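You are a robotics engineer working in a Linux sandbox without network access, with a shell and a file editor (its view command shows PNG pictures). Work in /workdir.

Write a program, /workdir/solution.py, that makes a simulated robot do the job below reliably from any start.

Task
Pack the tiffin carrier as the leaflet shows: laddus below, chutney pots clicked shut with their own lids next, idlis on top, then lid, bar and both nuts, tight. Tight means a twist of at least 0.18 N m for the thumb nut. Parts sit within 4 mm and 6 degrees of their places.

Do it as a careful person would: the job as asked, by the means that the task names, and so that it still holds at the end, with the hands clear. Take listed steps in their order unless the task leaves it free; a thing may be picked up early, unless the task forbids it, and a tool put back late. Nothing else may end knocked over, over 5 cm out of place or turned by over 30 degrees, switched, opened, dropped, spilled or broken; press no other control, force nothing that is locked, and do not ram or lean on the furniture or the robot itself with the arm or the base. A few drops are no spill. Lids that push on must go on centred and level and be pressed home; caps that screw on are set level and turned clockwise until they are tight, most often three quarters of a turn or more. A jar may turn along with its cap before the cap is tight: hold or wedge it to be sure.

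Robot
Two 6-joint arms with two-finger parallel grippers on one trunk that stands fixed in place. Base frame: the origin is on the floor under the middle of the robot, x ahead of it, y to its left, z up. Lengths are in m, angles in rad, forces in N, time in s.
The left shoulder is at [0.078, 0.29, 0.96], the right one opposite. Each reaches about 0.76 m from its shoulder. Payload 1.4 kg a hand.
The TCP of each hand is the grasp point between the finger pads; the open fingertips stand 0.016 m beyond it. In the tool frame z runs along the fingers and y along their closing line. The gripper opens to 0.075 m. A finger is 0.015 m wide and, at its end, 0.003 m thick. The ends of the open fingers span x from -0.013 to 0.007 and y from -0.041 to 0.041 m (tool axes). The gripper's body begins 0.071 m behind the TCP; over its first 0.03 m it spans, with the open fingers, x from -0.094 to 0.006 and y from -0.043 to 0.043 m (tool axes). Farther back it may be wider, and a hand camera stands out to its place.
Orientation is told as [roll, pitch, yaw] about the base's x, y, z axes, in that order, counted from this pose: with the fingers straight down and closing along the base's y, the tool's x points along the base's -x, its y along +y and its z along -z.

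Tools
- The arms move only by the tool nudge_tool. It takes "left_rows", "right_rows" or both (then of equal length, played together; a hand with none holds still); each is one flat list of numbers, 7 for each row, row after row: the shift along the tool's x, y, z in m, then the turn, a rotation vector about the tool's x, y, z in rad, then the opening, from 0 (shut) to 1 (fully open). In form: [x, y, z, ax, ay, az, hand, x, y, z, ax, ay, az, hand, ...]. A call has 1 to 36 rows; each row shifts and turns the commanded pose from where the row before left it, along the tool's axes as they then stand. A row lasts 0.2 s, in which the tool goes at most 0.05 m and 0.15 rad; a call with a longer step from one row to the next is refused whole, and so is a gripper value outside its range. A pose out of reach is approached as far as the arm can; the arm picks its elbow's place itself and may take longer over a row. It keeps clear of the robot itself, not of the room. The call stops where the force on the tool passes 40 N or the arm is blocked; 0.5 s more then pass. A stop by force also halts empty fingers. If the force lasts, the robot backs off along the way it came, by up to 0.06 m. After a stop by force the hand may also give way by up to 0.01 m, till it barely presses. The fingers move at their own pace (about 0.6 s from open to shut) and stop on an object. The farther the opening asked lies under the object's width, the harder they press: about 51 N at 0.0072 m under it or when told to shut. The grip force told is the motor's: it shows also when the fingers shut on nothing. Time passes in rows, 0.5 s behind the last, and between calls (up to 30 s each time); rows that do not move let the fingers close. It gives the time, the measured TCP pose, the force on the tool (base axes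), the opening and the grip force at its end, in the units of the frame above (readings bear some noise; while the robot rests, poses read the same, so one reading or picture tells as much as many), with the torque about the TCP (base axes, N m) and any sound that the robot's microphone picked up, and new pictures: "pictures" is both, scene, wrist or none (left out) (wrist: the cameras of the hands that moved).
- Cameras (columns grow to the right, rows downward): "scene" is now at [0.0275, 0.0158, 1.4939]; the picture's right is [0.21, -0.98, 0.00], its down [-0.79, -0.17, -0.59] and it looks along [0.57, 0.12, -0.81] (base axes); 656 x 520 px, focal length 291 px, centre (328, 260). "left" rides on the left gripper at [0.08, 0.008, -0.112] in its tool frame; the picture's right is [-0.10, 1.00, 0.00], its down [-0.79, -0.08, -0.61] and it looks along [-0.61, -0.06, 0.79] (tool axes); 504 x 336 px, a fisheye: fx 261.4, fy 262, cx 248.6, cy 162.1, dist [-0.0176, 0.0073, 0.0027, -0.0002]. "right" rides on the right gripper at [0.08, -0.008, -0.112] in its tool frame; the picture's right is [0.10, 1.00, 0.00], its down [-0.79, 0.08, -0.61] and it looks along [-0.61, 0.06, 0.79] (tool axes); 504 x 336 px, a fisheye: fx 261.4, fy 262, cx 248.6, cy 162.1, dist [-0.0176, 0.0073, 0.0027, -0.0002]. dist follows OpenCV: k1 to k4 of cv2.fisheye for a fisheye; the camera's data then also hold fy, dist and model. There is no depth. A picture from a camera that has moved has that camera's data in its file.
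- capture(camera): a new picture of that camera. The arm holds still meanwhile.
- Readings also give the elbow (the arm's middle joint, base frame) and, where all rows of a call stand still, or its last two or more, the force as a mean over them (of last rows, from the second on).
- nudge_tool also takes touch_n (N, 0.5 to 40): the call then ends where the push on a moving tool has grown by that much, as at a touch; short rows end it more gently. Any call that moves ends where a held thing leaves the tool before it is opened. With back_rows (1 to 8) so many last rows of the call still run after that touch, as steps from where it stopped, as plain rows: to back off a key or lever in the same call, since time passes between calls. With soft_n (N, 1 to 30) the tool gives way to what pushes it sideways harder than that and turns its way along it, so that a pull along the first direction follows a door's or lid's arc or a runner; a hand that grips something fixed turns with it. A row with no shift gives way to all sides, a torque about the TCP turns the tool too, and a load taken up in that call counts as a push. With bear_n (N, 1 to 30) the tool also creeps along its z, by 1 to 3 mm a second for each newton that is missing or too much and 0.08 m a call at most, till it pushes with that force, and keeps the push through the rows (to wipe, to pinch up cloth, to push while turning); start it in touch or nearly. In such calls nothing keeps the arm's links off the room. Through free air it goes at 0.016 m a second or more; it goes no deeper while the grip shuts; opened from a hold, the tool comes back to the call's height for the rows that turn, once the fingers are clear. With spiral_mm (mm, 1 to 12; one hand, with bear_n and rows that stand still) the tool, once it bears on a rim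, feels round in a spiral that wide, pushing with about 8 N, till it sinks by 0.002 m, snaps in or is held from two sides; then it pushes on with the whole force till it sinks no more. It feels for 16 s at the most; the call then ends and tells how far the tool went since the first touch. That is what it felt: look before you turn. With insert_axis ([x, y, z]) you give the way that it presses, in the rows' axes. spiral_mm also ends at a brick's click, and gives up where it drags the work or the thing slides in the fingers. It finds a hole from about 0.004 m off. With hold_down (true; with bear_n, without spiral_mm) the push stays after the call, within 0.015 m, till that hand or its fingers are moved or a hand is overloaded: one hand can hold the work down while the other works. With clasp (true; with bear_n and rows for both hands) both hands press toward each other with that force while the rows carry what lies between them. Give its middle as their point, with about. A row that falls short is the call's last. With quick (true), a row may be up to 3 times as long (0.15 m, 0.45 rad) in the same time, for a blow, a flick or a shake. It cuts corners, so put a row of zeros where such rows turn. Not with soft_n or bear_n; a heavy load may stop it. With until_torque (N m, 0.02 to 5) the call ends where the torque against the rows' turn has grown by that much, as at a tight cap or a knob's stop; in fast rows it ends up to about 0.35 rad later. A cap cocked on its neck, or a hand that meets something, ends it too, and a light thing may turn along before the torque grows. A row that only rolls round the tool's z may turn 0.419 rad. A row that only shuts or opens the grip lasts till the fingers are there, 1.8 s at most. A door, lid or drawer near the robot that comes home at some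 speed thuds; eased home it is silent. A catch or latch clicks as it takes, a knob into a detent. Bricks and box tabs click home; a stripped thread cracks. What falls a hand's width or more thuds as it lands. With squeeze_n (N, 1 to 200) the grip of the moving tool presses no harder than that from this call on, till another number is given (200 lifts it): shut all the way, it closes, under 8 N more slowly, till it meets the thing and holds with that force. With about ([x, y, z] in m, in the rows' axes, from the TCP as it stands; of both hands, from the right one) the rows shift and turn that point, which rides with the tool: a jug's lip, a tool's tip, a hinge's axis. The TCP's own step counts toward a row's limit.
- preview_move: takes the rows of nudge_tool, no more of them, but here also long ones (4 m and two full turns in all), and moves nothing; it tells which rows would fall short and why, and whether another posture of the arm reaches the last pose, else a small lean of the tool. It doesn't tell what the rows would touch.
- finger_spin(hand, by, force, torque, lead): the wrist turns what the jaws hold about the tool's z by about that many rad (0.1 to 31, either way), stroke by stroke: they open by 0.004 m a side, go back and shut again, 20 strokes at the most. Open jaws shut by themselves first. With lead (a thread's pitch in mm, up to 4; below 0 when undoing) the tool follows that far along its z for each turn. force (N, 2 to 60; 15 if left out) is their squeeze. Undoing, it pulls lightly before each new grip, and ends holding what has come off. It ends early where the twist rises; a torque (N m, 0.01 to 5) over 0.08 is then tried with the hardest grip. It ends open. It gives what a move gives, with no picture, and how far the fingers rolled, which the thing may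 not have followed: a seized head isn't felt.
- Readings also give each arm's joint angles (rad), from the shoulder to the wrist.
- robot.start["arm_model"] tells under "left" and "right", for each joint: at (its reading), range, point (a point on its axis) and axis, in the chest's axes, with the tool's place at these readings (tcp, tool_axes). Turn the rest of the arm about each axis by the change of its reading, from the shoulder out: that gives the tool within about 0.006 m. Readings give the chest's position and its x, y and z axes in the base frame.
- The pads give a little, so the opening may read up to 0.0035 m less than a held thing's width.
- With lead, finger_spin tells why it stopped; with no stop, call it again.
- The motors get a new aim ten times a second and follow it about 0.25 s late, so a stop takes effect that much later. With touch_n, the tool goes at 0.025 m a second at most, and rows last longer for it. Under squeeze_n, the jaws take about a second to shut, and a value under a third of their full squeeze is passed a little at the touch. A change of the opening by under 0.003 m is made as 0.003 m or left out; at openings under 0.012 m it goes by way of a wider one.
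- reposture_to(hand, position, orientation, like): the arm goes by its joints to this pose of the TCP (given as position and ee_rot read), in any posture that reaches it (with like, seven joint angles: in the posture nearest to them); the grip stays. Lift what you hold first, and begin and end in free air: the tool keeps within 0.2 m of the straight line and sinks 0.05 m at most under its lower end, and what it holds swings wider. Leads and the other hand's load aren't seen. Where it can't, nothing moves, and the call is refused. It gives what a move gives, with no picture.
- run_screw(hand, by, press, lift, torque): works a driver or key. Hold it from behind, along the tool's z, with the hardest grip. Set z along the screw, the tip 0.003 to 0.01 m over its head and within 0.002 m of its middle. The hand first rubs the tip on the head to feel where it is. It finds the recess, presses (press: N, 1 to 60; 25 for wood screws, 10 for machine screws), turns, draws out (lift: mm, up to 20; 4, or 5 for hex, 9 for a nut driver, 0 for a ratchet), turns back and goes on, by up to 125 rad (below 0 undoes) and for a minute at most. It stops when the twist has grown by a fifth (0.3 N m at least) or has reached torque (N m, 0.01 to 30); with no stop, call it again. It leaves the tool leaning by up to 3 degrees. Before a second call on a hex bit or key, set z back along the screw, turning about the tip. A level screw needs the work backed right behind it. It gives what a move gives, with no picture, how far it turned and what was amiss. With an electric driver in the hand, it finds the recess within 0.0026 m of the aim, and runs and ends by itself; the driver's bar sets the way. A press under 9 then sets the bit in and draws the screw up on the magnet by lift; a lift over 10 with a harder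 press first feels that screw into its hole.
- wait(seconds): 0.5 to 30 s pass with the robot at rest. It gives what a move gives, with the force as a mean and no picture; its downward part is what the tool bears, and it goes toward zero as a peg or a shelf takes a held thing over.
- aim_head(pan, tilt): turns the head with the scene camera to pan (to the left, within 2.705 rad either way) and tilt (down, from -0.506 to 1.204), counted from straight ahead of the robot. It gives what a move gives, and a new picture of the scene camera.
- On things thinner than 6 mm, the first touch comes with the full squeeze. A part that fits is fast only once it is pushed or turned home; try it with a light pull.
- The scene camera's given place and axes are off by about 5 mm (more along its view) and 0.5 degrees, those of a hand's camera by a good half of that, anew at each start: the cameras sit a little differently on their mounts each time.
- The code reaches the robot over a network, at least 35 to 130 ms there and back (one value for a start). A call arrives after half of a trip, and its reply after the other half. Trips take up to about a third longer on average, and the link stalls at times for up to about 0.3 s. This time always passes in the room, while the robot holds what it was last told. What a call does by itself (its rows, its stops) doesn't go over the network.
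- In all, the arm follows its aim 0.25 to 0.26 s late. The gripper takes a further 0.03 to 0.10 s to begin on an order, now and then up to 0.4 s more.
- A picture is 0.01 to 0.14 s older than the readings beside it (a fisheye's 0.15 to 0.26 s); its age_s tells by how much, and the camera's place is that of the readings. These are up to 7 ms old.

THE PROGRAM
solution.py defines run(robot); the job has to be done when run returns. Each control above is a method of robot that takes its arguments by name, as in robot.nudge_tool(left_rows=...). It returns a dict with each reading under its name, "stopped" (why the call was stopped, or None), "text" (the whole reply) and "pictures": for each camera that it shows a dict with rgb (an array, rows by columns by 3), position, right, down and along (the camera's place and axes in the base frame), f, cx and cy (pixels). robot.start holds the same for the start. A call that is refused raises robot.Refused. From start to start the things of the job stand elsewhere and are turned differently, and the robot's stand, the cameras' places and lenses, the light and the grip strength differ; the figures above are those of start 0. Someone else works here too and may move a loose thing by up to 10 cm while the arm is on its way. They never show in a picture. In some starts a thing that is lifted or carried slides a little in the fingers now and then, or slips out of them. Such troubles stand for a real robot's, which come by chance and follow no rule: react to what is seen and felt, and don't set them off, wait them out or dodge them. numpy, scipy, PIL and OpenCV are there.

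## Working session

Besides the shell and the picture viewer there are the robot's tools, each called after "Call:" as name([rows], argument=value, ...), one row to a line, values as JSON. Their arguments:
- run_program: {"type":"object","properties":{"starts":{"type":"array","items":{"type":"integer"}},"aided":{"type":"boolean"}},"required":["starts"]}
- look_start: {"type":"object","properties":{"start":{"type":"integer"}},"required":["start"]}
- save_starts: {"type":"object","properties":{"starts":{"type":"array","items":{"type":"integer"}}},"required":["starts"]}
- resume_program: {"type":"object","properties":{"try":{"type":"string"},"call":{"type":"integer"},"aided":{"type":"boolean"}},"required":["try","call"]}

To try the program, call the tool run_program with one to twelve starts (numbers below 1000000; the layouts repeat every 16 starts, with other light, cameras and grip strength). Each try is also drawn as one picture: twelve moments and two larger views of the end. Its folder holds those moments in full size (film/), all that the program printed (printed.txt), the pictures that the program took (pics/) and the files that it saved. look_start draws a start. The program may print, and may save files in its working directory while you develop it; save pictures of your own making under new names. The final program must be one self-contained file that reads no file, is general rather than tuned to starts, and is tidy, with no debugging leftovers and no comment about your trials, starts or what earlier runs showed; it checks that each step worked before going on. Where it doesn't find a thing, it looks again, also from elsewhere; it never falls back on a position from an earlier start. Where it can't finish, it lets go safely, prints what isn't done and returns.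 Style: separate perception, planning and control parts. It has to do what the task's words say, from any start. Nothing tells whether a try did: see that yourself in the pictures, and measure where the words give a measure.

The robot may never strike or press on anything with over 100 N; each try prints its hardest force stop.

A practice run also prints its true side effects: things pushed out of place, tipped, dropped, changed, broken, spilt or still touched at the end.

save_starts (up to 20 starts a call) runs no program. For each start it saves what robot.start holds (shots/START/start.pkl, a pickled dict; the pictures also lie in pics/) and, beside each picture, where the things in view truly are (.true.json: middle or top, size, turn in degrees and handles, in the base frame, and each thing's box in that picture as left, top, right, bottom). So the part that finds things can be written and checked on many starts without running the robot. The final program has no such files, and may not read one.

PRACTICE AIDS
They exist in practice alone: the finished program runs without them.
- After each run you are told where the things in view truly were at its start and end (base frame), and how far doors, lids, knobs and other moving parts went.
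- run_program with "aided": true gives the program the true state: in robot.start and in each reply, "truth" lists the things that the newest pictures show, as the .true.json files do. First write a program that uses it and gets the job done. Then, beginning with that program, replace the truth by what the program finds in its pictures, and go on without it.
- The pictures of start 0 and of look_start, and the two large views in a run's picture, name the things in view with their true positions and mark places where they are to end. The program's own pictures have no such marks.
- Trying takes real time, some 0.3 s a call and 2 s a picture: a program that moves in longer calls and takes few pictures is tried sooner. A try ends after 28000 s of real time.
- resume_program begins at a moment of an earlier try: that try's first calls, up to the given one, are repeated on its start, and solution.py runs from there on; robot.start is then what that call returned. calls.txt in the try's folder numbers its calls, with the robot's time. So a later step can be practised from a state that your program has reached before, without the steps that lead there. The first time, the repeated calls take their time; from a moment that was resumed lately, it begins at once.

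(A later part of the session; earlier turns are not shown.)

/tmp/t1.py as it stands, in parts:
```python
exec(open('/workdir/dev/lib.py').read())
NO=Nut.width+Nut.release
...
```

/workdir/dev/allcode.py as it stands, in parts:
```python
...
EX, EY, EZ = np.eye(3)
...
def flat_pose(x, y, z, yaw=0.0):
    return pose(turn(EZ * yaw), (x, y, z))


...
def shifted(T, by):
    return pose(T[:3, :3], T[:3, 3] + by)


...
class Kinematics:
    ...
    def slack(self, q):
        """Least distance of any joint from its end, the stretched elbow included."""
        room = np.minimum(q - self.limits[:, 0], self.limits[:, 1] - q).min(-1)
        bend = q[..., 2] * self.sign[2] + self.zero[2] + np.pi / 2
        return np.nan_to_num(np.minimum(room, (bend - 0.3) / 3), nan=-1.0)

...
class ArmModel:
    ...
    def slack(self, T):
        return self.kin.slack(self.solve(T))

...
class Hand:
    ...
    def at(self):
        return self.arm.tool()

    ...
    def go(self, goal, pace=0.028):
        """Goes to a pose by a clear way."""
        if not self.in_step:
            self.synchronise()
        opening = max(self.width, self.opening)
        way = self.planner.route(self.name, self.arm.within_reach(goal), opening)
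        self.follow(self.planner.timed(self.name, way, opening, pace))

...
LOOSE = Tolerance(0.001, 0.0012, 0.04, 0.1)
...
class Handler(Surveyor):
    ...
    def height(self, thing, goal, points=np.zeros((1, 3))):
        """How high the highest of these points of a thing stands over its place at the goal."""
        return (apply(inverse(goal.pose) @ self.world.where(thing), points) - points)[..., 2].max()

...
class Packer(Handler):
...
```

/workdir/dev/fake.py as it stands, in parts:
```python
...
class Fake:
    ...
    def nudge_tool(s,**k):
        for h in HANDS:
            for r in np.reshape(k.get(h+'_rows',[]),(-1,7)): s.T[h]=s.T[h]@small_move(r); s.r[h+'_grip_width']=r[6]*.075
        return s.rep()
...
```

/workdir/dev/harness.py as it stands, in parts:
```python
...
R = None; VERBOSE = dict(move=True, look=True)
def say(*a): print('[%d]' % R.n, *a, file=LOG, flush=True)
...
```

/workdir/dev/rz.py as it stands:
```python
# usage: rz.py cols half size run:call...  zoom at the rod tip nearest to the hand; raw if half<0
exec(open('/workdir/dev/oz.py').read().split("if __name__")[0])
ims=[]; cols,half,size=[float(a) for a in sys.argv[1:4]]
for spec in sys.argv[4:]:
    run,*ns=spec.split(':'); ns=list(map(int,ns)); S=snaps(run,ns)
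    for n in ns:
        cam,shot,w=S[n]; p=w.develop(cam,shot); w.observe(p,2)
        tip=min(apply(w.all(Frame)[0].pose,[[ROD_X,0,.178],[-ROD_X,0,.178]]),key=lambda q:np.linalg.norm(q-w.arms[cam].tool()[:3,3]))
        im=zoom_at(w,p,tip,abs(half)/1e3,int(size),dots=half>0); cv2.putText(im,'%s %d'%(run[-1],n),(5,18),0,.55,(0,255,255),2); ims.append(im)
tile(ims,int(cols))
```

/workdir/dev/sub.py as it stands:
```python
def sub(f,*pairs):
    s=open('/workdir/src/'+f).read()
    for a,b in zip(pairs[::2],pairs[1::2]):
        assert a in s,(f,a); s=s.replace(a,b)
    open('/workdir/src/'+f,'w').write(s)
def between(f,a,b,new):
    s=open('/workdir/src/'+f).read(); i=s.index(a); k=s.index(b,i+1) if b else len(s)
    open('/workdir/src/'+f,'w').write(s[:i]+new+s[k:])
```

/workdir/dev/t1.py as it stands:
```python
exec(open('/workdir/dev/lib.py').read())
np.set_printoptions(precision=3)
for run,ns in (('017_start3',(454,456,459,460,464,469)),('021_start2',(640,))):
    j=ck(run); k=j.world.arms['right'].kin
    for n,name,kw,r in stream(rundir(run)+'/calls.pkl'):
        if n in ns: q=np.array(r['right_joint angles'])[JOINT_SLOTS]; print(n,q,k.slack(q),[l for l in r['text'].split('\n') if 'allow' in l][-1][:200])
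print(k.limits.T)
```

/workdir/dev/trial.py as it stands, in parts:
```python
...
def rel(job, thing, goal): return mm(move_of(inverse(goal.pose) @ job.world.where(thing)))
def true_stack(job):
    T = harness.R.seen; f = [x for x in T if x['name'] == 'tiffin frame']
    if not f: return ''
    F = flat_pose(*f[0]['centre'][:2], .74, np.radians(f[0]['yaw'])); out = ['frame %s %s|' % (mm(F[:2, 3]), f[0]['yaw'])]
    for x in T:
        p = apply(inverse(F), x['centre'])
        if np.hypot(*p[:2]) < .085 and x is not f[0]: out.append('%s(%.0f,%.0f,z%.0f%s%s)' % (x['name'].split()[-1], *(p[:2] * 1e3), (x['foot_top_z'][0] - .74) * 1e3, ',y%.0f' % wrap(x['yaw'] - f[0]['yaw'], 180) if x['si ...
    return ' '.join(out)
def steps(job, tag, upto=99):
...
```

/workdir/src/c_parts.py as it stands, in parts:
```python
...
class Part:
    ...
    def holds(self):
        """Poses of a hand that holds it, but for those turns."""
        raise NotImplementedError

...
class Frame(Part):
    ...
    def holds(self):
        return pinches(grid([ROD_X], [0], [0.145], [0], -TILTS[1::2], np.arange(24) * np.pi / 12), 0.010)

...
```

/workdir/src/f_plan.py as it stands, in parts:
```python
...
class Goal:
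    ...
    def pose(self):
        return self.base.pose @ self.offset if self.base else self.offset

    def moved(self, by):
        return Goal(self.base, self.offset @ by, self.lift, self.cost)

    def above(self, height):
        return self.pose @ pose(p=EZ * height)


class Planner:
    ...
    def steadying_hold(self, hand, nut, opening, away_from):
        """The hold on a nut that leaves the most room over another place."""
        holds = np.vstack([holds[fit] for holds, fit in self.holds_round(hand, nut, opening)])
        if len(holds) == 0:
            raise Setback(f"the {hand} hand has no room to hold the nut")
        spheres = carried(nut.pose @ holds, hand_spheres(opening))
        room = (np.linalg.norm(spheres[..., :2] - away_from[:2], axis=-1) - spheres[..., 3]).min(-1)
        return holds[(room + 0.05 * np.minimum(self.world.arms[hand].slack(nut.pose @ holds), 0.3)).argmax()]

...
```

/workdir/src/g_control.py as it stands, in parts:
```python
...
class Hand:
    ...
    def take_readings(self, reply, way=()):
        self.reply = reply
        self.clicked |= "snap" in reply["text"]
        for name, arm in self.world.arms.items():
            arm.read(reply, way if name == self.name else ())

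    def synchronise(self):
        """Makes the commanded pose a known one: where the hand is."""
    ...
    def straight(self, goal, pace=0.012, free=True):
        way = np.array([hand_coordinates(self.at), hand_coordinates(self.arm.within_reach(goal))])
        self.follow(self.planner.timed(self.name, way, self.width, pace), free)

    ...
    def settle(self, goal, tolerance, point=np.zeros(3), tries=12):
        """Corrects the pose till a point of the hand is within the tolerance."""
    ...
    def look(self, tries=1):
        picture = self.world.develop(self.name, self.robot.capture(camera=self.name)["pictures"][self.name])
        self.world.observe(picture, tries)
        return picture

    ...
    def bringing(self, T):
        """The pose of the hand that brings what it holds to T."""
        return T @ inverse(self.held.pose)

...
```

```bash
cd /workdir && cat > /tmp/e2.py <<'EOF'
import sys; sys.path.insert(0,'/workdir/dev')
from sub import *
sub('f_plan.py', "return holds[(room + 0.05 * np.minimum(self.world.arms[hand].slack(nut.pose @ holds), 0.3)).argmax()]",
 "return holds[(np.minimum(room, 0.09) + 0.02 * self.world.arms[hand].slack(nut.pose @ holds)).argmax()]")
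EOF
python3 /tmp/e2.py; cat >> dev/trial.py <<'EOF'
def nutx(job, tag):
    enter = Packer.enter
    def enter2(j, hand, goal, mouth, holes):
        nut = hand.held
        if isinstance(nut.part, Nut) and not getattr(nut, 'tried', 0):
            nut.tried = 1; point = nut.pose[:3, 3]
            try:
                for yaw in (-.7, .7, 0):
                    T = hand.bringing(goal.moved(flat_pose(0, 0, 0, yaw)).above(goal.lift))
                    if hand.arm.slack(T) > .05: hand.go(T); j.look(hand); say('YAWPIC', yaw)
                for x, y in ((.002, 0), (0, .002), (-.002, 0), (0, -.002)):
                    aim = goal.moved(pose(p=[x, y, 0]))
                    hand.straight(hand.bringing(aim.above(mouth + .004))); j.look(hand)
                    hand.settle(hand.bringing(aim.above(mouth + .002)), LOOSE, nut.pose[:3, 3], 3)
                    before, c0 = rel(j, nut, goal), harness.R.clock
                    r = j.robot.nudge_tool(right_rows=[0.] * 7, bear_n=6, spiral_mm=6, insert_axis=[float(v) for v in hand.at[:3, :3].T @ -EZ])
                    hand.take_readings(r); hand.in_step = False; mid = rel(j, nut, goal); j.look(hand)
                    say('SPIRAL', before, mid, rel(j, nut, goal), '%.0fs' % (r['clock'] - c0), r['right_ft_force'], true_stack(j)[:40])
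                    hand.synchronise(); hand.straight(shifted(hand.at, EZ * (mouth + .005 - j.height(nut, goal))), .004, free=False)
            except Setback as e: say('SPIRAL setback', e); raise
        enter(j, hand, goal, mouth, holes)
    Packer.enter = enter2
    steps(job, tag)
EOF
./build.sh dev nutx; python3 /tmp/t1.py | grep hold
```

```text
  hold left tilt -0.60 yaw 0.00 slack 0.45 runs  [3.45 3.45 2.85 3.25 3.1 ]
  hold right tilt -0.60 yaw 0.00 slack 0.45 runs  [2.85 2.9  2.9  2.85 2.8 ]
  hold left tilt -0.60 yaw 0.00 slack 0.48 runs  [2.45 2.4  2.45 2.45 2.4 ]
  hold right tilt -0.60 yaw 0.05 slack 0.46 runs  [3.45 3.45 2.15 3.3  3.25]
  hold left tilt -0.60 yaw 0.00 slack 0.47 runs  [2.55 2.6  2.55 2.65 2.6 ]
  hold right tilt -0.60 yaw 0.00 slack 0.48 runs  [3.45 3.45 2.15 3.2  3.1 ]
  hold left tilt -0.60 yaw 0.00 slack 0.55 runs  [2.45 2.45 2.5  2.45 2.5 ]
  hold right tilt -0.60 yaw 0.05 slack 0.40 runs  [3.45 3.45 1.9  3.4  3.35]
  hold left tilt -0.60 yaw 0.00 slack 0.50 runs  [2.45 2.5  2.45 2.55 2.5 ]
  hold right tilt -0.60 yaw 0.20 slack 0.45 runs  [3.45 3.45 2.45 3.45 3.35]
```

Call:
run_program(starts=[0,1,4,6,7,9], aided=true)

```text
start 0: the program ran to its end; ended at 2120 s after 1085 calls; force stops 0; side effects: none; picture: runs/023_start0/film.png
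truly, at the start (base frame, m): tiffin frame middle [0.545, 0.167, 0.831], turned -90.0 degrees; divided tin middle [0.475, 0.415, 0.768], turned -49.0 degrees; pot tin middle [0.625, 0.561, 0.768], turned -39.0 degrees; divided tin middle [0.627, 0.417, 0.768], turned -47.0 degrees; tiffin lid middle [0.473, 0.559, 0.753], turned -41.0 degrees; laddu middle [0.437, -0.033, 0.763], turned -95.0 degrees; idli middle [0.51, -0.04, 0.755], turned -95.0 degrees; laddu middle [0.431, -0.105, 0.763], turned -95.0 degrees; idli middle [0.503, -0.111, 0.755], turned -95.0 degrees; laddu middle [0.424, -0.176, 0.763], turned -95.0 degrees; idli middle [0.497, -0.183, 0.755], turned -95.0 degrees; laddu middle [0.418, -0.248, 0.763], turned -95.0 degrees; idli middle [0.49, -0.255, 0.755], turned -95.0 degrees; chutney pot middle [0.583, -0.046, 0.757], turned -95.0 degrees; chutney pot middle [0.563, -0.261, 0.757], turned -95.0 degrees; carrying bar middle [0.65, -0.11, 0.772], turned -95.0 degrees
truly, at the end (base frame, m): tiffin frame middle [0.412, 0.093, 0.831], turned -20.0 degrees; divided tin middle [0.412, 0.093, 0.773], turned -20.0 degrees; pot tin middle [0.412, 0.092, 0.818], turned -19.0 degrees; divided tin middle [0.412, 0.092, 0.863], turned -20.0 degrees; tiffin lid middle [0.412, 0.092, 0.893], turned -20.0 degrees; carrying bar middle [0.411, 0.092, 0.919], turned -20.0 degrees; thumb nut middle [0.347, 0.117, 0.916], turned 176.0 degrees; thumb nut middle [0.82, 0.442, 0.753], turned -124.0 degrees; purple parts tray middle [0.537, -0.15, 0.748], turned -95.0 degrees
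[131] the laddu does not go all the way down
[175] the laddu does not go all the way down
[293] the right hand was stopped: stopped in row 6 (right hand): the held thing left the tool; the commanded pose is now the measured one
[295] the green pot slipped out of the right hand
[328] the right hand was stopped: stopped in row 9 (right hand): the held thing left the tool; the commanded pose is now the measured one
[330] the red pot slipped out of the right hand
[350] the red pot does not go all the way down
[359] the red pot does not go all the way down
[475] the left hand did not get hold of the divided tin
[1081] the right hand has no room to turn the nut
[1082] the right hand has no room to turn the nut
[1082] the right hand has no room to turn the nut
[1082] the right hand has no room to turn the nut
[1082] the right hand has no room to turn the nut
[1082] the right hand has no room to turn the nut
[1082] the right hand has no room to turn the nut
GAVE UP at putting on a nut
frame [412.  93.] -20.0| tin(0,0,z9,y0) tin(0,-1,z54,y1) tin(0,-1,z99,y0) lid(0,-1,z144,y0) bar(-1,-1,z151,y0) nut(-69,0,z167,y16)
calls 1085 clock 2120.5 real 2486 cpu 89

start 1: the program ran to its end; ended at 2353 s after 1159 calls; force stops 0; side effects: none; picture: runs/023_start1/film.png
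truly, at the start (base frame, m): tiffin frame middle [0.384, 0.082, 0.831], turned -9.0 degrees; divided tin middle [0.347, 0.379, 0.768], turned -43.0 degrees; pot tin middle [0.481, 0.54, 0.768], turned -33.0 degrees; divided tin middle [0.498, 0.397, 0.768], turned -41.0 degrees; tiffin lid middle [0.33, 0.522, 0.753], turned -35.0 degrees; laddu middle [0.273, -0.068, 0.763], turned -89.0 degrees; idli middle [0.346, -0.067, 0.755], turned -89.0 degrees; laddu middle [0.275, -0.14, 0.763], turned -89.0 degrees; idli middle [0.348, -0.139, 0.755], turned -89.0 degrees; laddu middle [0.276, -0.212, 0.763], turned -89.0 degrees; idli middle [0.349, -0.211, 0.755], turned -89.0 degrees; laddu middle [0.277, -0.284, 0.763], turned -89.0 degrees; idli middle [0.35, -0.283, 0.755], turned -89.0 degrees; chutney pot middle [0.419, -0.065, 0.757], turned -89.0 degrees; chutney pot middle [0.423, -0.281, 0.757], turned -89.0 degrees; carrying bar middle [0.493, -0.122, 0.772], turned -89.0 degrees
truly, at the end (base frame, m): tiffin frame middle [0.27, 0.066, 0.831], turned -37.0 degrees; divided tin middle [0.271, 0.067, 0.863], turned -37.0 degrees; pot tin middle [0.27, 0.066, 0.818], turned -37.0 degrees; divided tin middle [0.27, 0.067, 0.773], turned -37.0 degrees; tiffin lid middle [0.271, 0.067, 0.893], turned 143.0 degrees; carrying bar middle [0.27, 0.066, 0.919], turned -37.0 degrees; thumb nut middle [0.325, 0.024, 0.916], turned -104.0 degrees; thumb nut middle [0.215, 0.107, 0.916], turned 15.0 degrees; purple parts tray middle [0.385, -0.174, 0.748], turned -89.0 degrees; purple parts tray middle [0.414, 0.459, 0.748], turned -83.0 degrees
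[601] the nut does not go onto the rods
[846] the nut does not go onto the rods
ALL DONE
frame [270.  66.] -37.0| tin(0,1,z99,y0) tin(-0,0,z54,y0) tin(-1,1,z9,y0) lid(0,1,z144,y0) bar(-0,0,z151,y0) nut(69,-0,z167,y-67) nut(-69,-0,z167,y52)
calls 1159 clock 2352.6 real 3148 cpu 95

start 4: the program ran to its end; ended at 2134 s after 1018 calls; force stops 0; side effects: none; picture: runs/023_start4/film.png
truly, at the start (base frame, m): tiffin frame middle [0.505, 0.0, 0.831], turned -128.0 degrees; divided tin middle [0.451, 0.237, 0.768], turned -42.0 degrees; pot tin middle [0.582, 0.4, 0.768], turned -32.0 degrees; divided tin middle [0.602, 0.258, 0.768], turned -40.0 degrees; tiffin lid middle [0.431, 0.379, 0.753], turned -34.0 degrees; laddu middle [0.395, -0.169, 0.763], turned -96.0 degrees; idli middle [0.467, -0.177, 0.755], turned -96.0 degrees; laddu middle [0.388, -0.241, 0.763], turned -96.0 degrees; idli middle [0.445, -0.248, 0.755], turned 40.0 degrees; laddu middle [0.381, -0.313, 0.763], turned -96.0 degrees; idli middle [0.453, -0.32, 0.755], turned -96.0 degrees; laddu middle [0.373, -0.384, 0.763], turned -96.0 degrees; idli middle [0.446, -0.392, 0.755], turned -96.0 degrees; chutney pot middle [0.54, -0.184, 0.757], turned -96.0 degrees; chutney pot middle [0.519, -0.399, 0.757], turned -96.0 degrees; carrying bar middle [0.607, -0.249, 0.772], turned -96.0 degrees
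truly, at the end (base frame, m): tiffin frame middle [0.373, -0.052, 0.831], turned -49.0 degrees; divided tin middle [0.374, -0.052, 0.773], turned -49.0 degrees; pot tin middle [0.373, -0.052, 0.818], turned -49.0 degrees; divided tin middle [0.373, -0.052, 0.863], turned -49.0 degrees; tiffin lid middle [0.374, -0.052, 0.893], turned -49.0 degrees; carrying bar middle [0.374, -0.052, 0.919], turned -49.0 degrees; thumb nut middle [0.327, -0.001, 0.916], turned 36.0 degrees; thumb nut middle [0.418, -0.104, 0.916], turned -162.0 degrees; purple parts tray middle [0.494, -0.288, 0.748], turned -96.0 degrees
ALL DONE
frame [373. -52.] -49.0| tin(1,1,z9,y0) tin(0,0,z54,y0) tin(0,0,z99,y0) lid(1,1,z144,y0) bar(1,1,z151,y0) nut(-69,-1,z167,y85) nut(69,-0,z167,y67)
calls 1018 clock 2134.2 real 2927 cpu 90

start 6: the program ran to its end; ended at 2596 s after 1251 calls; force stops 0; side effects: none; picture: runs/023_start6/film.png
truly, at the start (base frame, m): tiffin frame middle [0.538, -0.036, 0.831], turned 34.0 degrees; divided tin middle [0.464, 0.215, 0.768], turned -58.0 degrees; pot tin middle [0.634, 0.337, 0.768], turned -48.0 degrees; divided tin middle [0.615, 0.195, 0.768], turned -56.0 degrees; tiffin lid middle [0.484, 0.358, 0.753], turned -50.0 degrees; laddu middle [0.426, -0.229, 0.763], turned -86.0 degrees; idli middle [0.499, -0.223, 0.755], turned -86.0 degrees; laddu middle [0.431, -0.301, 0.763], turned -86.0 degrees; idli middle [0.504, -0.295, 0.755], turned -86.0 degrees; laddu middle [0.436, -0.372, 0.763], turned -86.0 degrees; idli middle [0.498, -0.353, 0.755], turned 90.0 degrees; laddu middle [0.441, -0.444, 0.763], turned -86.0 degrees; idli middle [0.514, -0.439, 0.755], turned -86.0 degrees; chutney pot middle [0.572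, -0.218, 0.757], turned -86.0 degrees; chutney pot middle [0.587, -0.434, 0.757], turned -86.0 degrees; carrying bar middle [0.649, -0.271, 0.772], turned -86.0 degrees
truly, at the end (base frame, m): tiffin frame middle [0.402, -0.067, 0.831], turned 119.0 degrees; divided tin middle [0.403, -0.068, 0.773], turned -61.0 degrees; pot tin middle [0.403, -0.068, 0.818], turned -60.0 degrees; divided tin middle [0.403, -0.067, 0.863], turned -61.0 degrees; tiffin lid middle [0.403, -0.068, 0.893], turned -61.0 degrees; carrying bar middle [0.403, -0.066, 0.919], turned -61.0 degrees; thumb nut middle [0.436, -0.128, 0.916], turned -80.0 degrees; thumb nut middle [0.368, -0.007, 0.916], turned 72.0 degrees; purple parts tray middle [0.543, -0.328, 0.748], turned -86.0 degrees
[79] the right hand was stopped: stopped in row 19 (right hand): the held thing left the tool; the commanded pose is now the measured one
[267] the green pot does not go all the way down
[838] the nut does not go onto the rods
[916] the nut does not go onto the rods
ALL DONE
frame [402. -67.] 119.0| tin(-1,-0,z9,y0) tin(-1,-0,z54,y1) tin(-0,-1,z99,y0) lid(-1,-0,z144,y0) bar(0,-1,z151,y0) nut(-70,-0,z167,y-19) nut(69,1,z167,y-47)
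calls 1251 clock 2595.8 real 3432 cpu 105

start 7: the program ran to its end; ended at 2343 s after 1102 calls; force stops 0; side effects: none; picture: runs/023_start7/film.png
truly, at the start (base frame, m): tiffin frame middle [0.482, 0.057, 0.831], turned -87.0 degrees; divided tin middle [0.434, 0.372, 0.768], turned -58.0 degrees; pot tin middle [0.604, 0.494, 0.768], turned -48.0 degrees; divided tin middle [0.585, 0.352, 0.768], turned -56.0 degrees; tiffin lid middle [0.454, 0.515, 0.753], turned -50.0 degrees; laddu middle [0.39, -0.106, 0.763], turned -93.0 degrees; idli middle [0.463, -0.109, 0.755], turned -93.0 degrees; laddu middle [0.387, -0.178, 0.763], turned -93.0 degrees; idli middle [0.459, -0.181, 0.755], turned -93.0 degrees; laddu middle [0.383, -0.25, 0.763], turned -93.0 degrees; idli middle [0.457, -0.271, 0.755], turned 85.0 degrees; laddu middle [0.38, -0.322, 0.763], turned -93.0 degrees; idli middle [0.453, -0.325, 0.755], turned -93.0 degrees; chutney pot middle [0.536, -0.113, 0.757], turned -93.0 degrees; chutney pot middle [0.526, -0.328, 0.757], turned -93.0 degrees; carrying bar middle [0.606, -0.174, 0.772], turned -93.0 degrees
truly, at the end (base frame, m): tiffin frame middle [0.356, 0.025, 0.831], turned -50.0 degrees; divided tin middle [0.356, 0.025, 0.773], turned -51.0 degrees; pot tin middle [0.357, 0.024, 0.818], turned -51.0 degrees; divided tin middle [0.357, 0.025, 0.863], turned -50.0 degrees; tiffin lid middle [0.356, 0.024, 0.893], turned -50.0 degrees; carrying bar middle [0.356, 0.025, 0.919], turned -51.0 degrees; thumb nut middle [0.4, -0.029, 0.916], turned -77.0 degrees; thumb nut middle [0.312, 0.078, 0.916], turned -35.0 degrees; purple parts tray middle [0.495, -0.219, 0.748], turned -93.0 degrees
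[266] the red pot does not go all the way down
[654] the nut does not go onto the rods
ALL DONE
frame [356.  25.] -50.0| tin(0,0,z9,y-1) tin(1,0,z54,y-1) tin(1,1,z99,y0) lid(1,-1,z144,y0) bar(0,0,z151,y-1) nut(70,-1,z167,y-27) nut(-69,0,z167,y15)
calls 1102 clock 2343.0 real 3082 cpu 89

start 9: the program ran to its end; ended at 2292 s after 1112 calls; force stops 0; side effects: none; picture: runs/023_start9/film.png
truly, at the start (base frame, m): tiffin frame middle [0.498, 0.151, 0.831], turned 89.0 degrees; divided tin middle [0.368, 0.382, 0.768], turned -52.0 degrees; pot tin middle [0.526, 0.519, 0.768], turned -42.0 degrees; divided tin middle [0.52, 0.375, 0.768], turned -50.0 degrees; tiffin lid middle [0.374, 0.526, 0.753], turned -44.0 degrees; laddu middle [0.324, -0.063, 0.763], turned -89.0 degrees; idli middle [0.397, -0.061, 0.755], turned -89.0 degrees; laddu middle [0.325, -0.135, 0.763], turned -89.0 degrees; idli middle [0.398, -0.133, 0.755], turned -89.0 degrees; laddu middle [0.327, -0.207, 0.763], turned -89.0 degrees; idli middle [0.4, -0.205, 0.755], turned -89.0 degrees; laddu middle [0.328, -0.279, 0.763], turned -89.0 degrees; idli middle [0.401, -0.277, 0.755], turned -89.0 degrees; chutney pot middle [0.47, -0.06, 0.757], turned -89.0 degrees; chutney pot middle [0.474, -0.276, 0.757], turned -89.0 degrees; carrying bar middle [0.544, -0.116, 0.772], turned -89.0 degrees
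truly, at the end (base frame, m): tiffin frame middle [0.323, 0.057, 0.831], turned -38.0 degrees; divided tin middle [0.323, 0.058, 0.773], turned -38.0 degrees; pot tin middle [0.323, 0.058, 0.818], turned -37.0 degrees; divided tin middle [0.323, 0.058, 0.863], turned -38.0 degrees; tiffin lid middle [0.323, 0.058, 0.893], turned 143.0 degrees; carrying bar middle [0.323, 0.058, 0.919], turned -38.0 degrees; thumb nut middle [0.378, 0.015, 0.916], turned -119.0 degrees; thumb nut middle [0.269, 0.099, 0.916], turned 8.0 degrees; purple parts tray middle [0.436, -0.169, 0.748], turned -89.0 degrees; purple parts tray middle [0.447, 0.45, 0.748], turned -92.0 degrees
[585] the nut does not go onto the rods
[656] the nut does not go onto the rods
ALL DONE
frame [323.  57.] -38.0| tin(-1,1,z9,y0) tin(-1,1,z54,y1) tin(-1,1,z99,y0) lid(-1,1,z144,y1) bar(-1,1,z151,y0) nut(69,1,z167,y-81) nut(-68,-0,z167,y46)
calls 1112 clock 2291.9 real 3034 cpu 93
```

```bash
cd /workdir; for s in 0 1 4 6 7 9; do echo "== $s"; grep -B1 "SPIRAL" runs/023_start$s/log.txt | grep -v "^--" | grep SPIRAL | cut -c1-200; done; grep -h ">> nudge_tool" runs/023_start1/log.txt | grep -i "spiral\|felt\|sank" | cut -c1-330 | head -8
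```

```text
== 0
[703] SPIRAL [ 1.2 -0.1  9.8 -4.1  6.   3.9] [ 0.3  0.9  0.8 13.4 -5.5  6.2] [-0.   0.1  0.9  9.6 -4.4  5.9] 7s [-0.4, -1.1, 0.3] frame [413. 110.] -35.0| tin(1,1,z9,y1) 
[711] SPIRAL [-0.7  1.8  9.1 -8.8  9.1 -3.3] [  0.5   2.9   0.2  -0.9 -20.8  -8.6] [  1.2   0.5   0.1  -2.5 -18.3  -8.2] 8s [0.1, -1.5, 1.3] frame [412. 110.] -35.0| tin(0,0,z9,y0) 
[719] SPIRAL [ -2.5  -0.2   1.8  -5.1  29.2 -40.8] [  1.7  -1.1  -0.6  29.1 -91.7 -11. ] [  1.9   1.2  -0.3  27.1 -88.6  20.8] 19s [-2.7, 4.4, 10.8] frame [407. 109.] -34.0| tin(1,1,z9,y1) 
[728] SPIRAL [ -1.5  -0.9   9.4 -26.9 103.5  24.4] [-0.8 -0.7  0.4 -2.3 35.  46.4] [-0.7  0.3  0.3 -1.8 20.1 60.4] 9s [-0.5, -0.9, 0.5] frame [407. 109.] -34.0| tin(0,0,z9,y1) 
[1005] SPIRAL [ 2.4  0.5 10.4  6.2  7.   2. ] [ 2.4 -0.7  0.4 13.5 -9.  -0.2] [  0.6   0.6   0.6  13.4  -7.7 -22.1] 7s [-1.5, -1.3, -0.3] frame [406. 109.] -30.0| tin(0,0,z9,y1) 
[1011] SPIRAL [ 0.   1.1 11.2  2.8 -7.2 -0.7] [  -3.3   -1.7    1.9   76.1 -163.4  -52.3] [ -6.5  -3.    2.4 -19.5 -12.3 -59.5] 19s [6.2, -2.6, 7.0] frame [406. 102.] -29.0| tin(2,0,z8,y1,t
[1020] SPIRAL [ -1.1   0.6  11.5  21.5 -20.  -26.4] [   9.6    6.2    3.8  101.5 -215.1  -12.9] [  7.9   2.5   2.1 -67.6 -67.1 -41.5] 19s [-9.0, -6.8, 7.3] frame [411.  95.] -23.0| tin(0,0,z9,y0) 
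[1029] SPIRAL [  1.4  -2.1  11.5   5.4 -21.4 -18.4] [   6.6   -0.7    2.7   75.8 -257.6    0.8] [   4.    -1.2    2.1   74.2 -257.9   -5.9] 19s [4.4, 6.5, 5.4] frame [412.  93.] -20.0| tin(0,0,z9,y0) 
== 1
[513] SPIRAL [ 2.4 -0.3 12.7 -8.  -4.1  4.3] [  4.8  -1.2   6.   60.8 -43.9   6.2] [  4.8  -0.9   6.   58.6 -44.3   6.7] 18s [-0.1, 5.5, 13.4] frame [276.  71.] -30.0| tin(-1,1,z99,y0
[520] SPIRAL [ 0.1  1.8 10.3 -1.6  8.9 20.5] [ 0.4  3.9 -1.5 12.2 -3.7 23.7] [ 0.5  3.5 -1.2 -6.8  1.9 20.5] 3s [1.3, 0.6, 0.0] frame [276.  71.] -30.0| tin(-1,1,z99,y0
[527] SPIRAL [-2.7  0.3 11.  -6.4 -0.5  6.9] [  1.8   6.7  -1.6  48.7 -36.4  11.5] [  0.4   6.   -1.3  19.4 -28.3  51.8] 14s [-0.7, -2.3, 0.3] frame [273.  70.] -33.0| tin(0,1,z99,y0)
[534] SPIRAL [ -0.2  -2.7   9.7  -6.1  15.8 -10.3] [  5.1  -2.4   6.   74.2 -50.5  -1.4] [  4.9  -2.1   6.   71.9 -44.8  -5.5] 18s [0.9, 5.2, 12.1] frame [270.  69.] -33.0| tin(0,1,z99,y0)
[753] SPIRAL [ 1.5  0.1 11.   1.8  0.1  1.7] [  2.2  -4.    7.7 -10.5 -55.8  -7.9] [  2.9  -2.9   8.8  -9.7 -57.3  -7.9] 18s [0.5, 3.4, 15.8] frame [271.  69.] -33.0| tin(0,1,z99,y0)
[759] SPIRAL [-0.1  1.2 10.5  4.8  1.   0.5] [-0.1  2.4  0.2  4.  -9.   0.7] [ -0.8   1.7   0.2   2.3 -11.6   2.1] 4s [0.4, 0.2, 0.5] frame [271.  69.] -34.0| tin(0,1,z99,y0)
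[768] SPIRAL [-1.8  0.  10.7  3.2 10.5 21.2] [-1.3  1.3  0.2  1.7 -4.8 22. ] [-1.7  1.2  0.4  0.8 -6.8 20.3] 4s [0.2, 1.1, 0.1] frame [271.  68.] -35.0| tin(0,1,z99,y0)
[775] SPIRAL [-0.1 -2.   9.   7.8 11.8  1.6] [  1.5  -5.8   7.6  -4.3 -51.4  -6.6] [  2.3  -5.    8.7  -3.1 -52.3  -4.7] 18s [1.7, 3.4, 16.5] frame [271.  67.] -35.0| tin(0,1,z99,y0)
== 4
[540] SPIRAL [2.  0.6 9.7 0.7 5.4 8.2] [  4.8  -1.2  -3.4  32.5 -87.9   2.4] [  4.7  -1.3  -3.4  29.5 -80.1   2.3] 19s [-1.9, 5.0, 15.4] frame [372. -43.] -50.0| tin(1,1,z9,y0) 
[547] SPIRAL [ 0.5  2.5 10.5  2.9  5.  28.5] [  6.5   1.9  -1.9  -7.6 -47.5  20.9] [  6.3   2.   -1.8  -9.8 -33.6  21. ] 12s [0.9, -0.5, 2.3] frame [371. -42.] -50.0| tin(1,0,z8,y0,t
[555] SPIRAL [ -2.3   0.8   9.9   7.8   3.6 -21.3] [  3.4   0.6  -1.3  -0.4 -32.1 -27.5] [  3.3   0.4  -1.1  -1.5 -26.  -28.6] 11s [-0.4, -1.6, 1.6] frame [371. -41.] -47.0| tin(1,1,z9,y0) 
[562] SPIRAL [ -0.   -2.3  10.2   7.3   1.6 -10.3] [  3.5  -4.7   6.  -12.3 -69.9 -17.5] [  4.1  -4.8   7.1 -13.7 -69.3 -17.8] 18s [-3.4, -4.9, 12.0] frame [370. -41.] -47.0| tin(0,0,z9,y0) 
[693] SPIRAL [ 1.8 -0.1  9.1 -1.8  8.4  3.1] [  4.9  -2.3   7.3  32.5 -44.2  -3. ] [  5.    0.7   7.9  34.6 -43.1  -8. ] 18s [2.6, 2.1, 13.1] frame [370. -41.] -46.0| tin(0,-0,z9,y0)
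[702] SPIRAL [-0.4  2.4  9.7  6.7 -3.9 20.6] [  0.5   0.9  -0.5   4.6 -15.3  17.9] [ -0.1   1.   -0.2   7.3 -16.   14.4] 6s [1.0, -0.2, 1.6] frame [369. -41.] -46.0| tin(1,1,z9,y0) 
[708] SPIRAL [-1.6 -0.2 11.1 -0.3 -1.3  4.2] [  1.5  -0.2  -1.4   5.1 -85.4 -22.4] [  2.6   0.8  -0.9   5.7 -83.4 -22.1] 19s [7.3, 2.3, 12.4] frame [370. -45.] -44.0| tin(0,0,z9,y0) 
[716] SPIRAL [-2.1 -3.9  1.5 -9.1 18.8  4.1] [  1.3  -4.4  -0.8  -5.5 -82.9 -48.8] [  2.3  -3.8  -1.   -4.7 -83.1 -44.6] 18s [9.0, 1.9, 11.6] frame [370. -52.] -43.0| tin(-0,0,z9,y0)
== 6
[589] SPIRAL [ 1.4 -0.  10.3 -1.2 13.3  5.4] [   1.9   -0.7   -0.6  -88.1 -105.    25.4] [   2.8   -5.    -0.6  -88.2 -105.3   25.1] 18s [5.6, 9.1, 10.2] frame [408. -64.] 119.0| tin(-0,-1,z9,y0
[598] SPIRAL [ 0.6 -0.4 10.5 14.9 87.  21.8] [ -1.8  -4.    7.5 -62.1 -21.3  42.2] [ -3.6  -7.2   7.5 -65.3 -18.6  17.8] 18s [0.1, 2.3, 9.1] frame [404. -62.] 124.0| tin(-1,-0,z9,y0
[605] SPIRAL [-1.5 -0.2 10.8 -3.8  3.8  2.6] [  -5.4   -3.1    5.9 -103.6 -106.6   31.1] [  -6.1   -3.5    6.4 -102.8 -105.9   34.1] 18s [2.5, 4.6, 10.1] frame [403. -62.] 123.0| tin(-1,-1,z9,y0
[614] SPIRAL [ 1.  -1.9 10.2 -1.3  3.2  4.5] [  -2.4   -6.4    7.5  -99.8 -107.6   26.6] [  -6.1   -7.3    7.5  -99.6 -107.6   26.3] 18s [0.3, 1.7, 7.3] frame [402. -62.] 122.0| tin(-1,-1,z9,y0
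[754] SPIRAL [  1.4  -0.3   9.3   4.2   3.8 -12.6] [   3.1   -2.2    8.5  -80.5 -109.3   12.6] [   4.2   -2.4   10.1  -82.8 -108.9   10.2] 18s [8.8, 1.0, 7.7] frame [403. -62.] 122.0| tin(0,0,z9,y0) 
[763] SPIRAL [-0.7  3.  10.  -1.2  2.4  5.8] [  -0.1   -0.2    7.9  -76.6 -100.6   28.2] [  1.    0.7   9.6 -77.9 -99.4  26.9] 18s [7.9, 1.2, 9.2] frame [403. -62.] 123.0| tin(0,0,z9,y-1)
[770] SPIRAL [-2.3 -0.9 10.6 -4.9  5.   6.6] [ -1.4   2.1   0.7 -45.3 -65.4 -24.7] [ -2.1   0.8   1.  -45.2 -61.2 -63.7] 18s [10.7, -3.2, 8.8] frame [401. -64.] 125.0| tin(-1,-2,z8,y-
[779] SPIRAL [  0.6  -2.   10.1   1.7 -68.1   0.3] [   4.8   -4.7    4.9  -64.  -135.6    9.1] [  5.2  -5.9   4.6 -60.8  57.   39.6] 15s [-0.4, 1.3, 2.1] frame [402. -67.] 121.0| tin(-1,-0,z9,y-
== 7
[550] SPIRAL [ 2.3 -0.3 10.7 -3.9 -0.8  0.3] [ 1.4  2.7 -1.   8.3 -6.7  5. ] [ 1.5  2.6 -0.7  6.2 -6.5  4.8] 9s [0.2, 0.9, 1.3] frame [365.  30.] -44.0| tin(0,0,z9,y-1)
[556] SPIRAL [-0.3  2.3 10.7  0.3  4.7  4.3] [  4.3   4.3  -1.7  92.4 -82.5  10.2] [  3.7   3.6  -1.7  -6.2 -13.6   8.9] 19s [3.6, 9.7, 12.4] frame [360.  31.] -48.0| tin(1,1,z9,y-1)
[565] SPIRAL [-3.7 -0.3 10.2 -6.9  9.1  8. ] [   0.1   -1.3    5.9   68.2 -127.1   28.3] [   0.4   -1.4    5.9   67.9 -134.6   28. ] 18s [3.2, 5.3, 11.2] frame [358.  31.] -47.0| tin(1,1,z9,y-1)
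[574] SPIRAL [-0.6 -1.6  9.2 -1.1  2.  14.4] [  4.3   1.3   5.1  47.7 -84.2  19.3] [  4.4   1.2   5.1  48.6 -83.7  19. ] 18s [-2.5, -2.2, 11.9] frame [357.  32.] -48.0| tin(1,0,z8,y-1,
[809] SPIRAL [ 1.1 -0.5 11.7 -3.3  9.1 -3.1] [  0.2  -2.5  -1.5 -41.8 -32.7 -21.2] [  1.8  -0.9  -0.2 -43.1 -31.2 -55.9] 18s [7.7, 5.2, 13.0] frame [357.  30.] -47.0| tin(1,1,z9,y0) 
[816] SPIRAL [ 0.4  1.4  9.7 14.9 12.  11.9] [ 1.2 -1.3  0.3 -3.7  3.5 13.1] [ 0.9 -0.2  0.1 -3.   3.7 18. ] 4s [-1.5, -0.3, 1.7] frame [356.  26.] -49.0| tin(0,0,z9,y-1)
[822] SPIRAL [-2.1 -0.1 11.2 -7.4 -3.  -0.7] [  0.6   0.4  -0.2 -14.1 -44.5  -3.2] [  0.8   0.6  -0.  -12.8 -41.1  -2.7] 8s [-0.6, 0.5, 1.2] frame [356.  26.] -49.0| tin(0,0,z9,y-1)
[829] SPIRAL [ 0.1 -1.7  9.9  7.6 -1.9 -6.9] [  4.5  -7.4  -1.5 -55.3 -22.4 -66.8] [  4.9  -6.7  -0.6 -51.6 -22.7 -76. ] 18s [9.7, 3.7, 12.7] frame [359.  24.] -43.0| tin(0,0,z9,y0) 
== 9
[493] SPIRAL [ 1.6  0.3  9.2 -3.9  1.5  5.1] [  2.3   1.7  -1.6  47.  -60.4 -13.1] [  1.3   1.6  -0.4  43.6 -56.4 -44.6] 18s [7.8, 6.5, 11.2] frame [322.  66.] -34.0| tin(-1,1,z9,y0)
[500] SPIRAL [ -0.7   1.6  10.3 -12.7   8.8   5.2] [  5.4  -1.7   6.5  36.8 -59.7  -1.5] [  5.3  -1.    7.1  36.  -60.4   3.8] 18s [1.5, 4.0, 12.5] frame [324.  62.] -37.0| tin(-1,0,z8,y0,
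[507] SPIRAL [-1.4  0.1 11.1 -5.   7.5  7.5] [  0.2  -2.2  -0.3  18.5 -34.2  -6.9] [ -0.3   1.   -1.1  16.2 -16.9  -6.2] 18s [6.2, 4.0, 15.3] frame [323.  61.] -35.0| tin(-1,1,z9,y0)
[515] SPIRAL [ -0.1  -1.5  10.6 -11.7  -3.7   6.2] [  3.7  -4.6   6.9  39.2 -65.9   0.9] [  4.1  -3.3   7.4  36.  -69.5   3.9] 18s [4.3, 4.2, 12.9] frame [324.  58.] -36.0| tin(-1,0,z9,y0,
[689] SPIRAL [  3.3  -0.4  11.  -11.    2.3   1.6] [ 0.5  1.4 -0.5 -8.3  3.1 -0.4] [ 1.   0.9 -0.7 -7.6  0.   1.5] 5s [0.4, 0.0, 2.2] frame [323.  58.] -36.0| tin(-1,1,z9,y0)
[695] SPIRAL [ 0.1  2.7 11.1  4.6 -1.1 -0.9] [  0.9   1.   -0.9 -16.6 -20.1  -4.5] [  1.2   0.8  -1.  -14.6 -20.   -3.9] 12s [-0.2, 0.9, 1.3] frame [323.  58.] -37.0| tin(-1,1,z9,y0)
[702] SPIRAL [-2.9 -0.1  9.3  5.5  2.3  1.9] [ -0.1   0.   -1.1  -2.1 -21.7   3.9] [  0.5   0.8  -1.   -1.2 -21.5   4.8] 7s [-0.3, 0.6, 0.4] frame [323.  58.] -37.0| tin(-1,1,z9,y0)
[708] SPIRAL [-0.3 -2.9 11.1 -3.1  1.4 -2.3] [ -1.6  -7.    6.  -20.2 -61.7  -9.6] [ -1.   -6.6   7.  -17.6 -64.   -8.4] 18s [4.5, 4.0, 13.6] frame [324.  56.] -37.0| tin(-1,2,z8,y0,
[519]    >> nudge_tool stopped in row 1 (right hand): it sank and bears again, or is held from two sides; the commanded pose is now the measured one ['the right tool went since the first touch: [-0.0013, 0.0019, -0.0087]', 'stopped in row 1 (right hand): it sank and bears again, or is held from two sides; the commanded pose is n
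[526]    >> nudge_tool stopped in row 1 (right hand): it sank and bears again, or is held from two sides; the commanded pose is now the measured one ['the right tool went since the first touch: [-0.0009, 0.0062, -0.0093]', 'stopped in row 1 (right hand): it sank and bears again, or is held from two sides; the commanded pose is n
[758]    >> nudge_tool stopped in row 1 (right hand): it sank and bears again, or is held from two sides; the commanded pose is now the measured one ['the right tool went since the first touch: [-0.0011, -0.0002, -0.0078]', 'stopped in row 1 (right hand): it sank and bears again, or is held from two sides; the commanded pose is 
[767]    >> nudge_tool stopped in row 1 (right hand): it sank and bears again, or is held from two sides; the commanded pose is now the measured one ['the right tool went since the first touch: [-0.0013, -0.0002, -0.0079]', 'stopped in row 1 (right hand): it sank and bears again, or is held from two sides; the commanded pose is 
```

```bash
cd /workdir && python3 dev/nutoff.py 023_start0 023_start1 023_start4 023_start6 023_start7 023_start9 2>&1 | cut -c1-700
```

```text
023_start0 736(0.3,-0.6,1.0) 746(0.2,-0.7,0.4) 754(2.0,-0.7,1.3) 768(0.8,1.3,0.6) *774(-1.7,1.4,-7.4) tilt -0.67 lean 0.02
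    1037(0.5,-1.4,0.5) 1045(0.9,-0.3,0.4) 1059(2.7,-2.2,0.7) 1067(1.9,1.5,0.3) *1079(-1.1,2.0,-4.8) tilt -0.98 lean 0.01
   
023_start1 542(0.3,-0.0,-0.3) 549(0.2,-0.3,-0.7) 554(-0.2,-2.2,-0.6) 559(1.2,0.1,-0.8) 565(0.1,1.8,-0.7) 572(-2.2,-1.1,-0.7) 581(3.2,-2.4,-0.7) 587(1.5,2.6,-0.5) 593(-2.9,1.6,-0.4) 600(-1.6,-3.2,-0.4) 611(0.1,0.1,-0.6) 618(-0.4,-0.1,-0.2) 625(0.6,-2.0,-0.1) *631(3.2,-1.1,-8.3) tilt -0.49 lean 0.02
    782(-0.1,-0.3,0.9) 789(0.7,-0.2,0.9) 797(1.9,-0.9,0.8) 804(0.8,1.8,0.5) 810(-1.9,0.3,-0.2) 820(-0.6,-2.6,0.7) 825(3.0,1.9,0.8) 832(-0.6,3.3,-0.4) 838(-2.7,-1.7,0.8) 845(1.6,-3.1,0.6) 853(0.1,0.2,-0.3) 859(-0.4,0.3,-0.3) 865(2.3,0.2,0.6) 870(-0.2,1.6,-1.1) 876(-1.4,1.1,-1.0) 883(-0.8,-2.2,0.4) 889(3.5,1.6,0.5) *894(-1.3,1.9,-7.2) tilt -0.38 lean 0.02
   
023_start4 572(0.3,0.0,-0.2) *578(1.0,-0.7,-6.5) tilt -0.45 lean 0.02
    *724(-6.5,-4.5,-6.4) tilt -0.35 lean 0.03
   
023_start6 621(0.4,-0.1,1.6) 628(-0.1,-0.4,1.4) *634(3.6,-0.3,-6.4) tilt -0.69 lean 0.02
    785(0.3,-0.9,1.6) 793(0.3,-0.0,1.7) 798(2.1,-0.5,1.4) 804(0.3,1.8,1.7) 811(-1.5,-0.4,1.6) 816(1.2,-3.1,1.8) 821(3.2,2.0,1.3) 826(-1.6,1.8,1.7) 832(-2.0,-3.1,1.4) 837(2.7,-3.2,1.5) 843(0.7,-0.6,4.4) 848(0.4,-0.3,1.8) 857(0.5,-0.2,1.8) 864(2.8,-0.5,1.9) 872(0.1,1.7,1.7) 878(-1.2,0.2,1.7) 888(1.0,-2.4,1.6) 895(3.7,2.4,1.5) 903(-1.5,2.4,1.9) 909(-1.9,-3.3,1.6) 915(3.0,-2.7,1.7) 941(-0.6,1.8,1.7) 944(0.2,-0.6,1.0) 951(-0.4,0.0,0.1) 957(2.5,0.1,0.7) 964(-0.7,1.6,0.3) *969(-2.0,-0.9,-8.1) tilt -0.62 lean 0.02
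   
023_start7 583(0.5,0.1,-0.5) 591(-0.1,-0.4,-0.2) 600(1.3,-1.7,-0.2) 605(2.1,0.6,-0.2) 611(-0.7,2.4,-0.0) 624(-1.8,-1.3,-0.1) 633(3.4,-1.1,-0.0) 639(0.5,3.0,0.0) 648(-2.6,0.6,-0.1) 653(-0.5,-3.4,-0.2) 665(-0.8,0.9,2.7) 672(-0.1,-0.1,-0.3) 681(0.9,0.1,-0.8) *687(2.3,-0.5,-8.2) tilt -0.51 lean 0.02
    *837(-0.4,-4.1,-7.7) tilt -0.41 lean 0.01
   
023_start9 523(-0.0,-0.1,-0.9) 531(-0.1,-0.0,-0.5) 537(1.0,-1.6,-0.7) 542(2.4,0.9,-0.9) 549(-0.4,2.4,-1.6) 868(0.5,0.0,3.6) *872(1.1,1.1,-8.6) tilt -0.37 lean 0.03
   
```

```bash
cd /workdir && for s in 0 1 4 6 7 9; do echo -n "023_start$s"; grep YAWPIC runs/023_start$s/log.txt | awk -F'[][]' '{printf ":%s",$2}'; echo; done > /tmp/yp.txt; cat /tmp/yp.txt; python3 dev/rz.py 6 -16 245 $(head -4 /tmp/yp.txt)
```

```text
023_start0:696:698:996:998
023_start1:504:506:747:749
023_start4:531:533:535:686:688
023_start6:581:583:747:749
023_start7:543:545:800:802
023_start9:487:489:680:682
```

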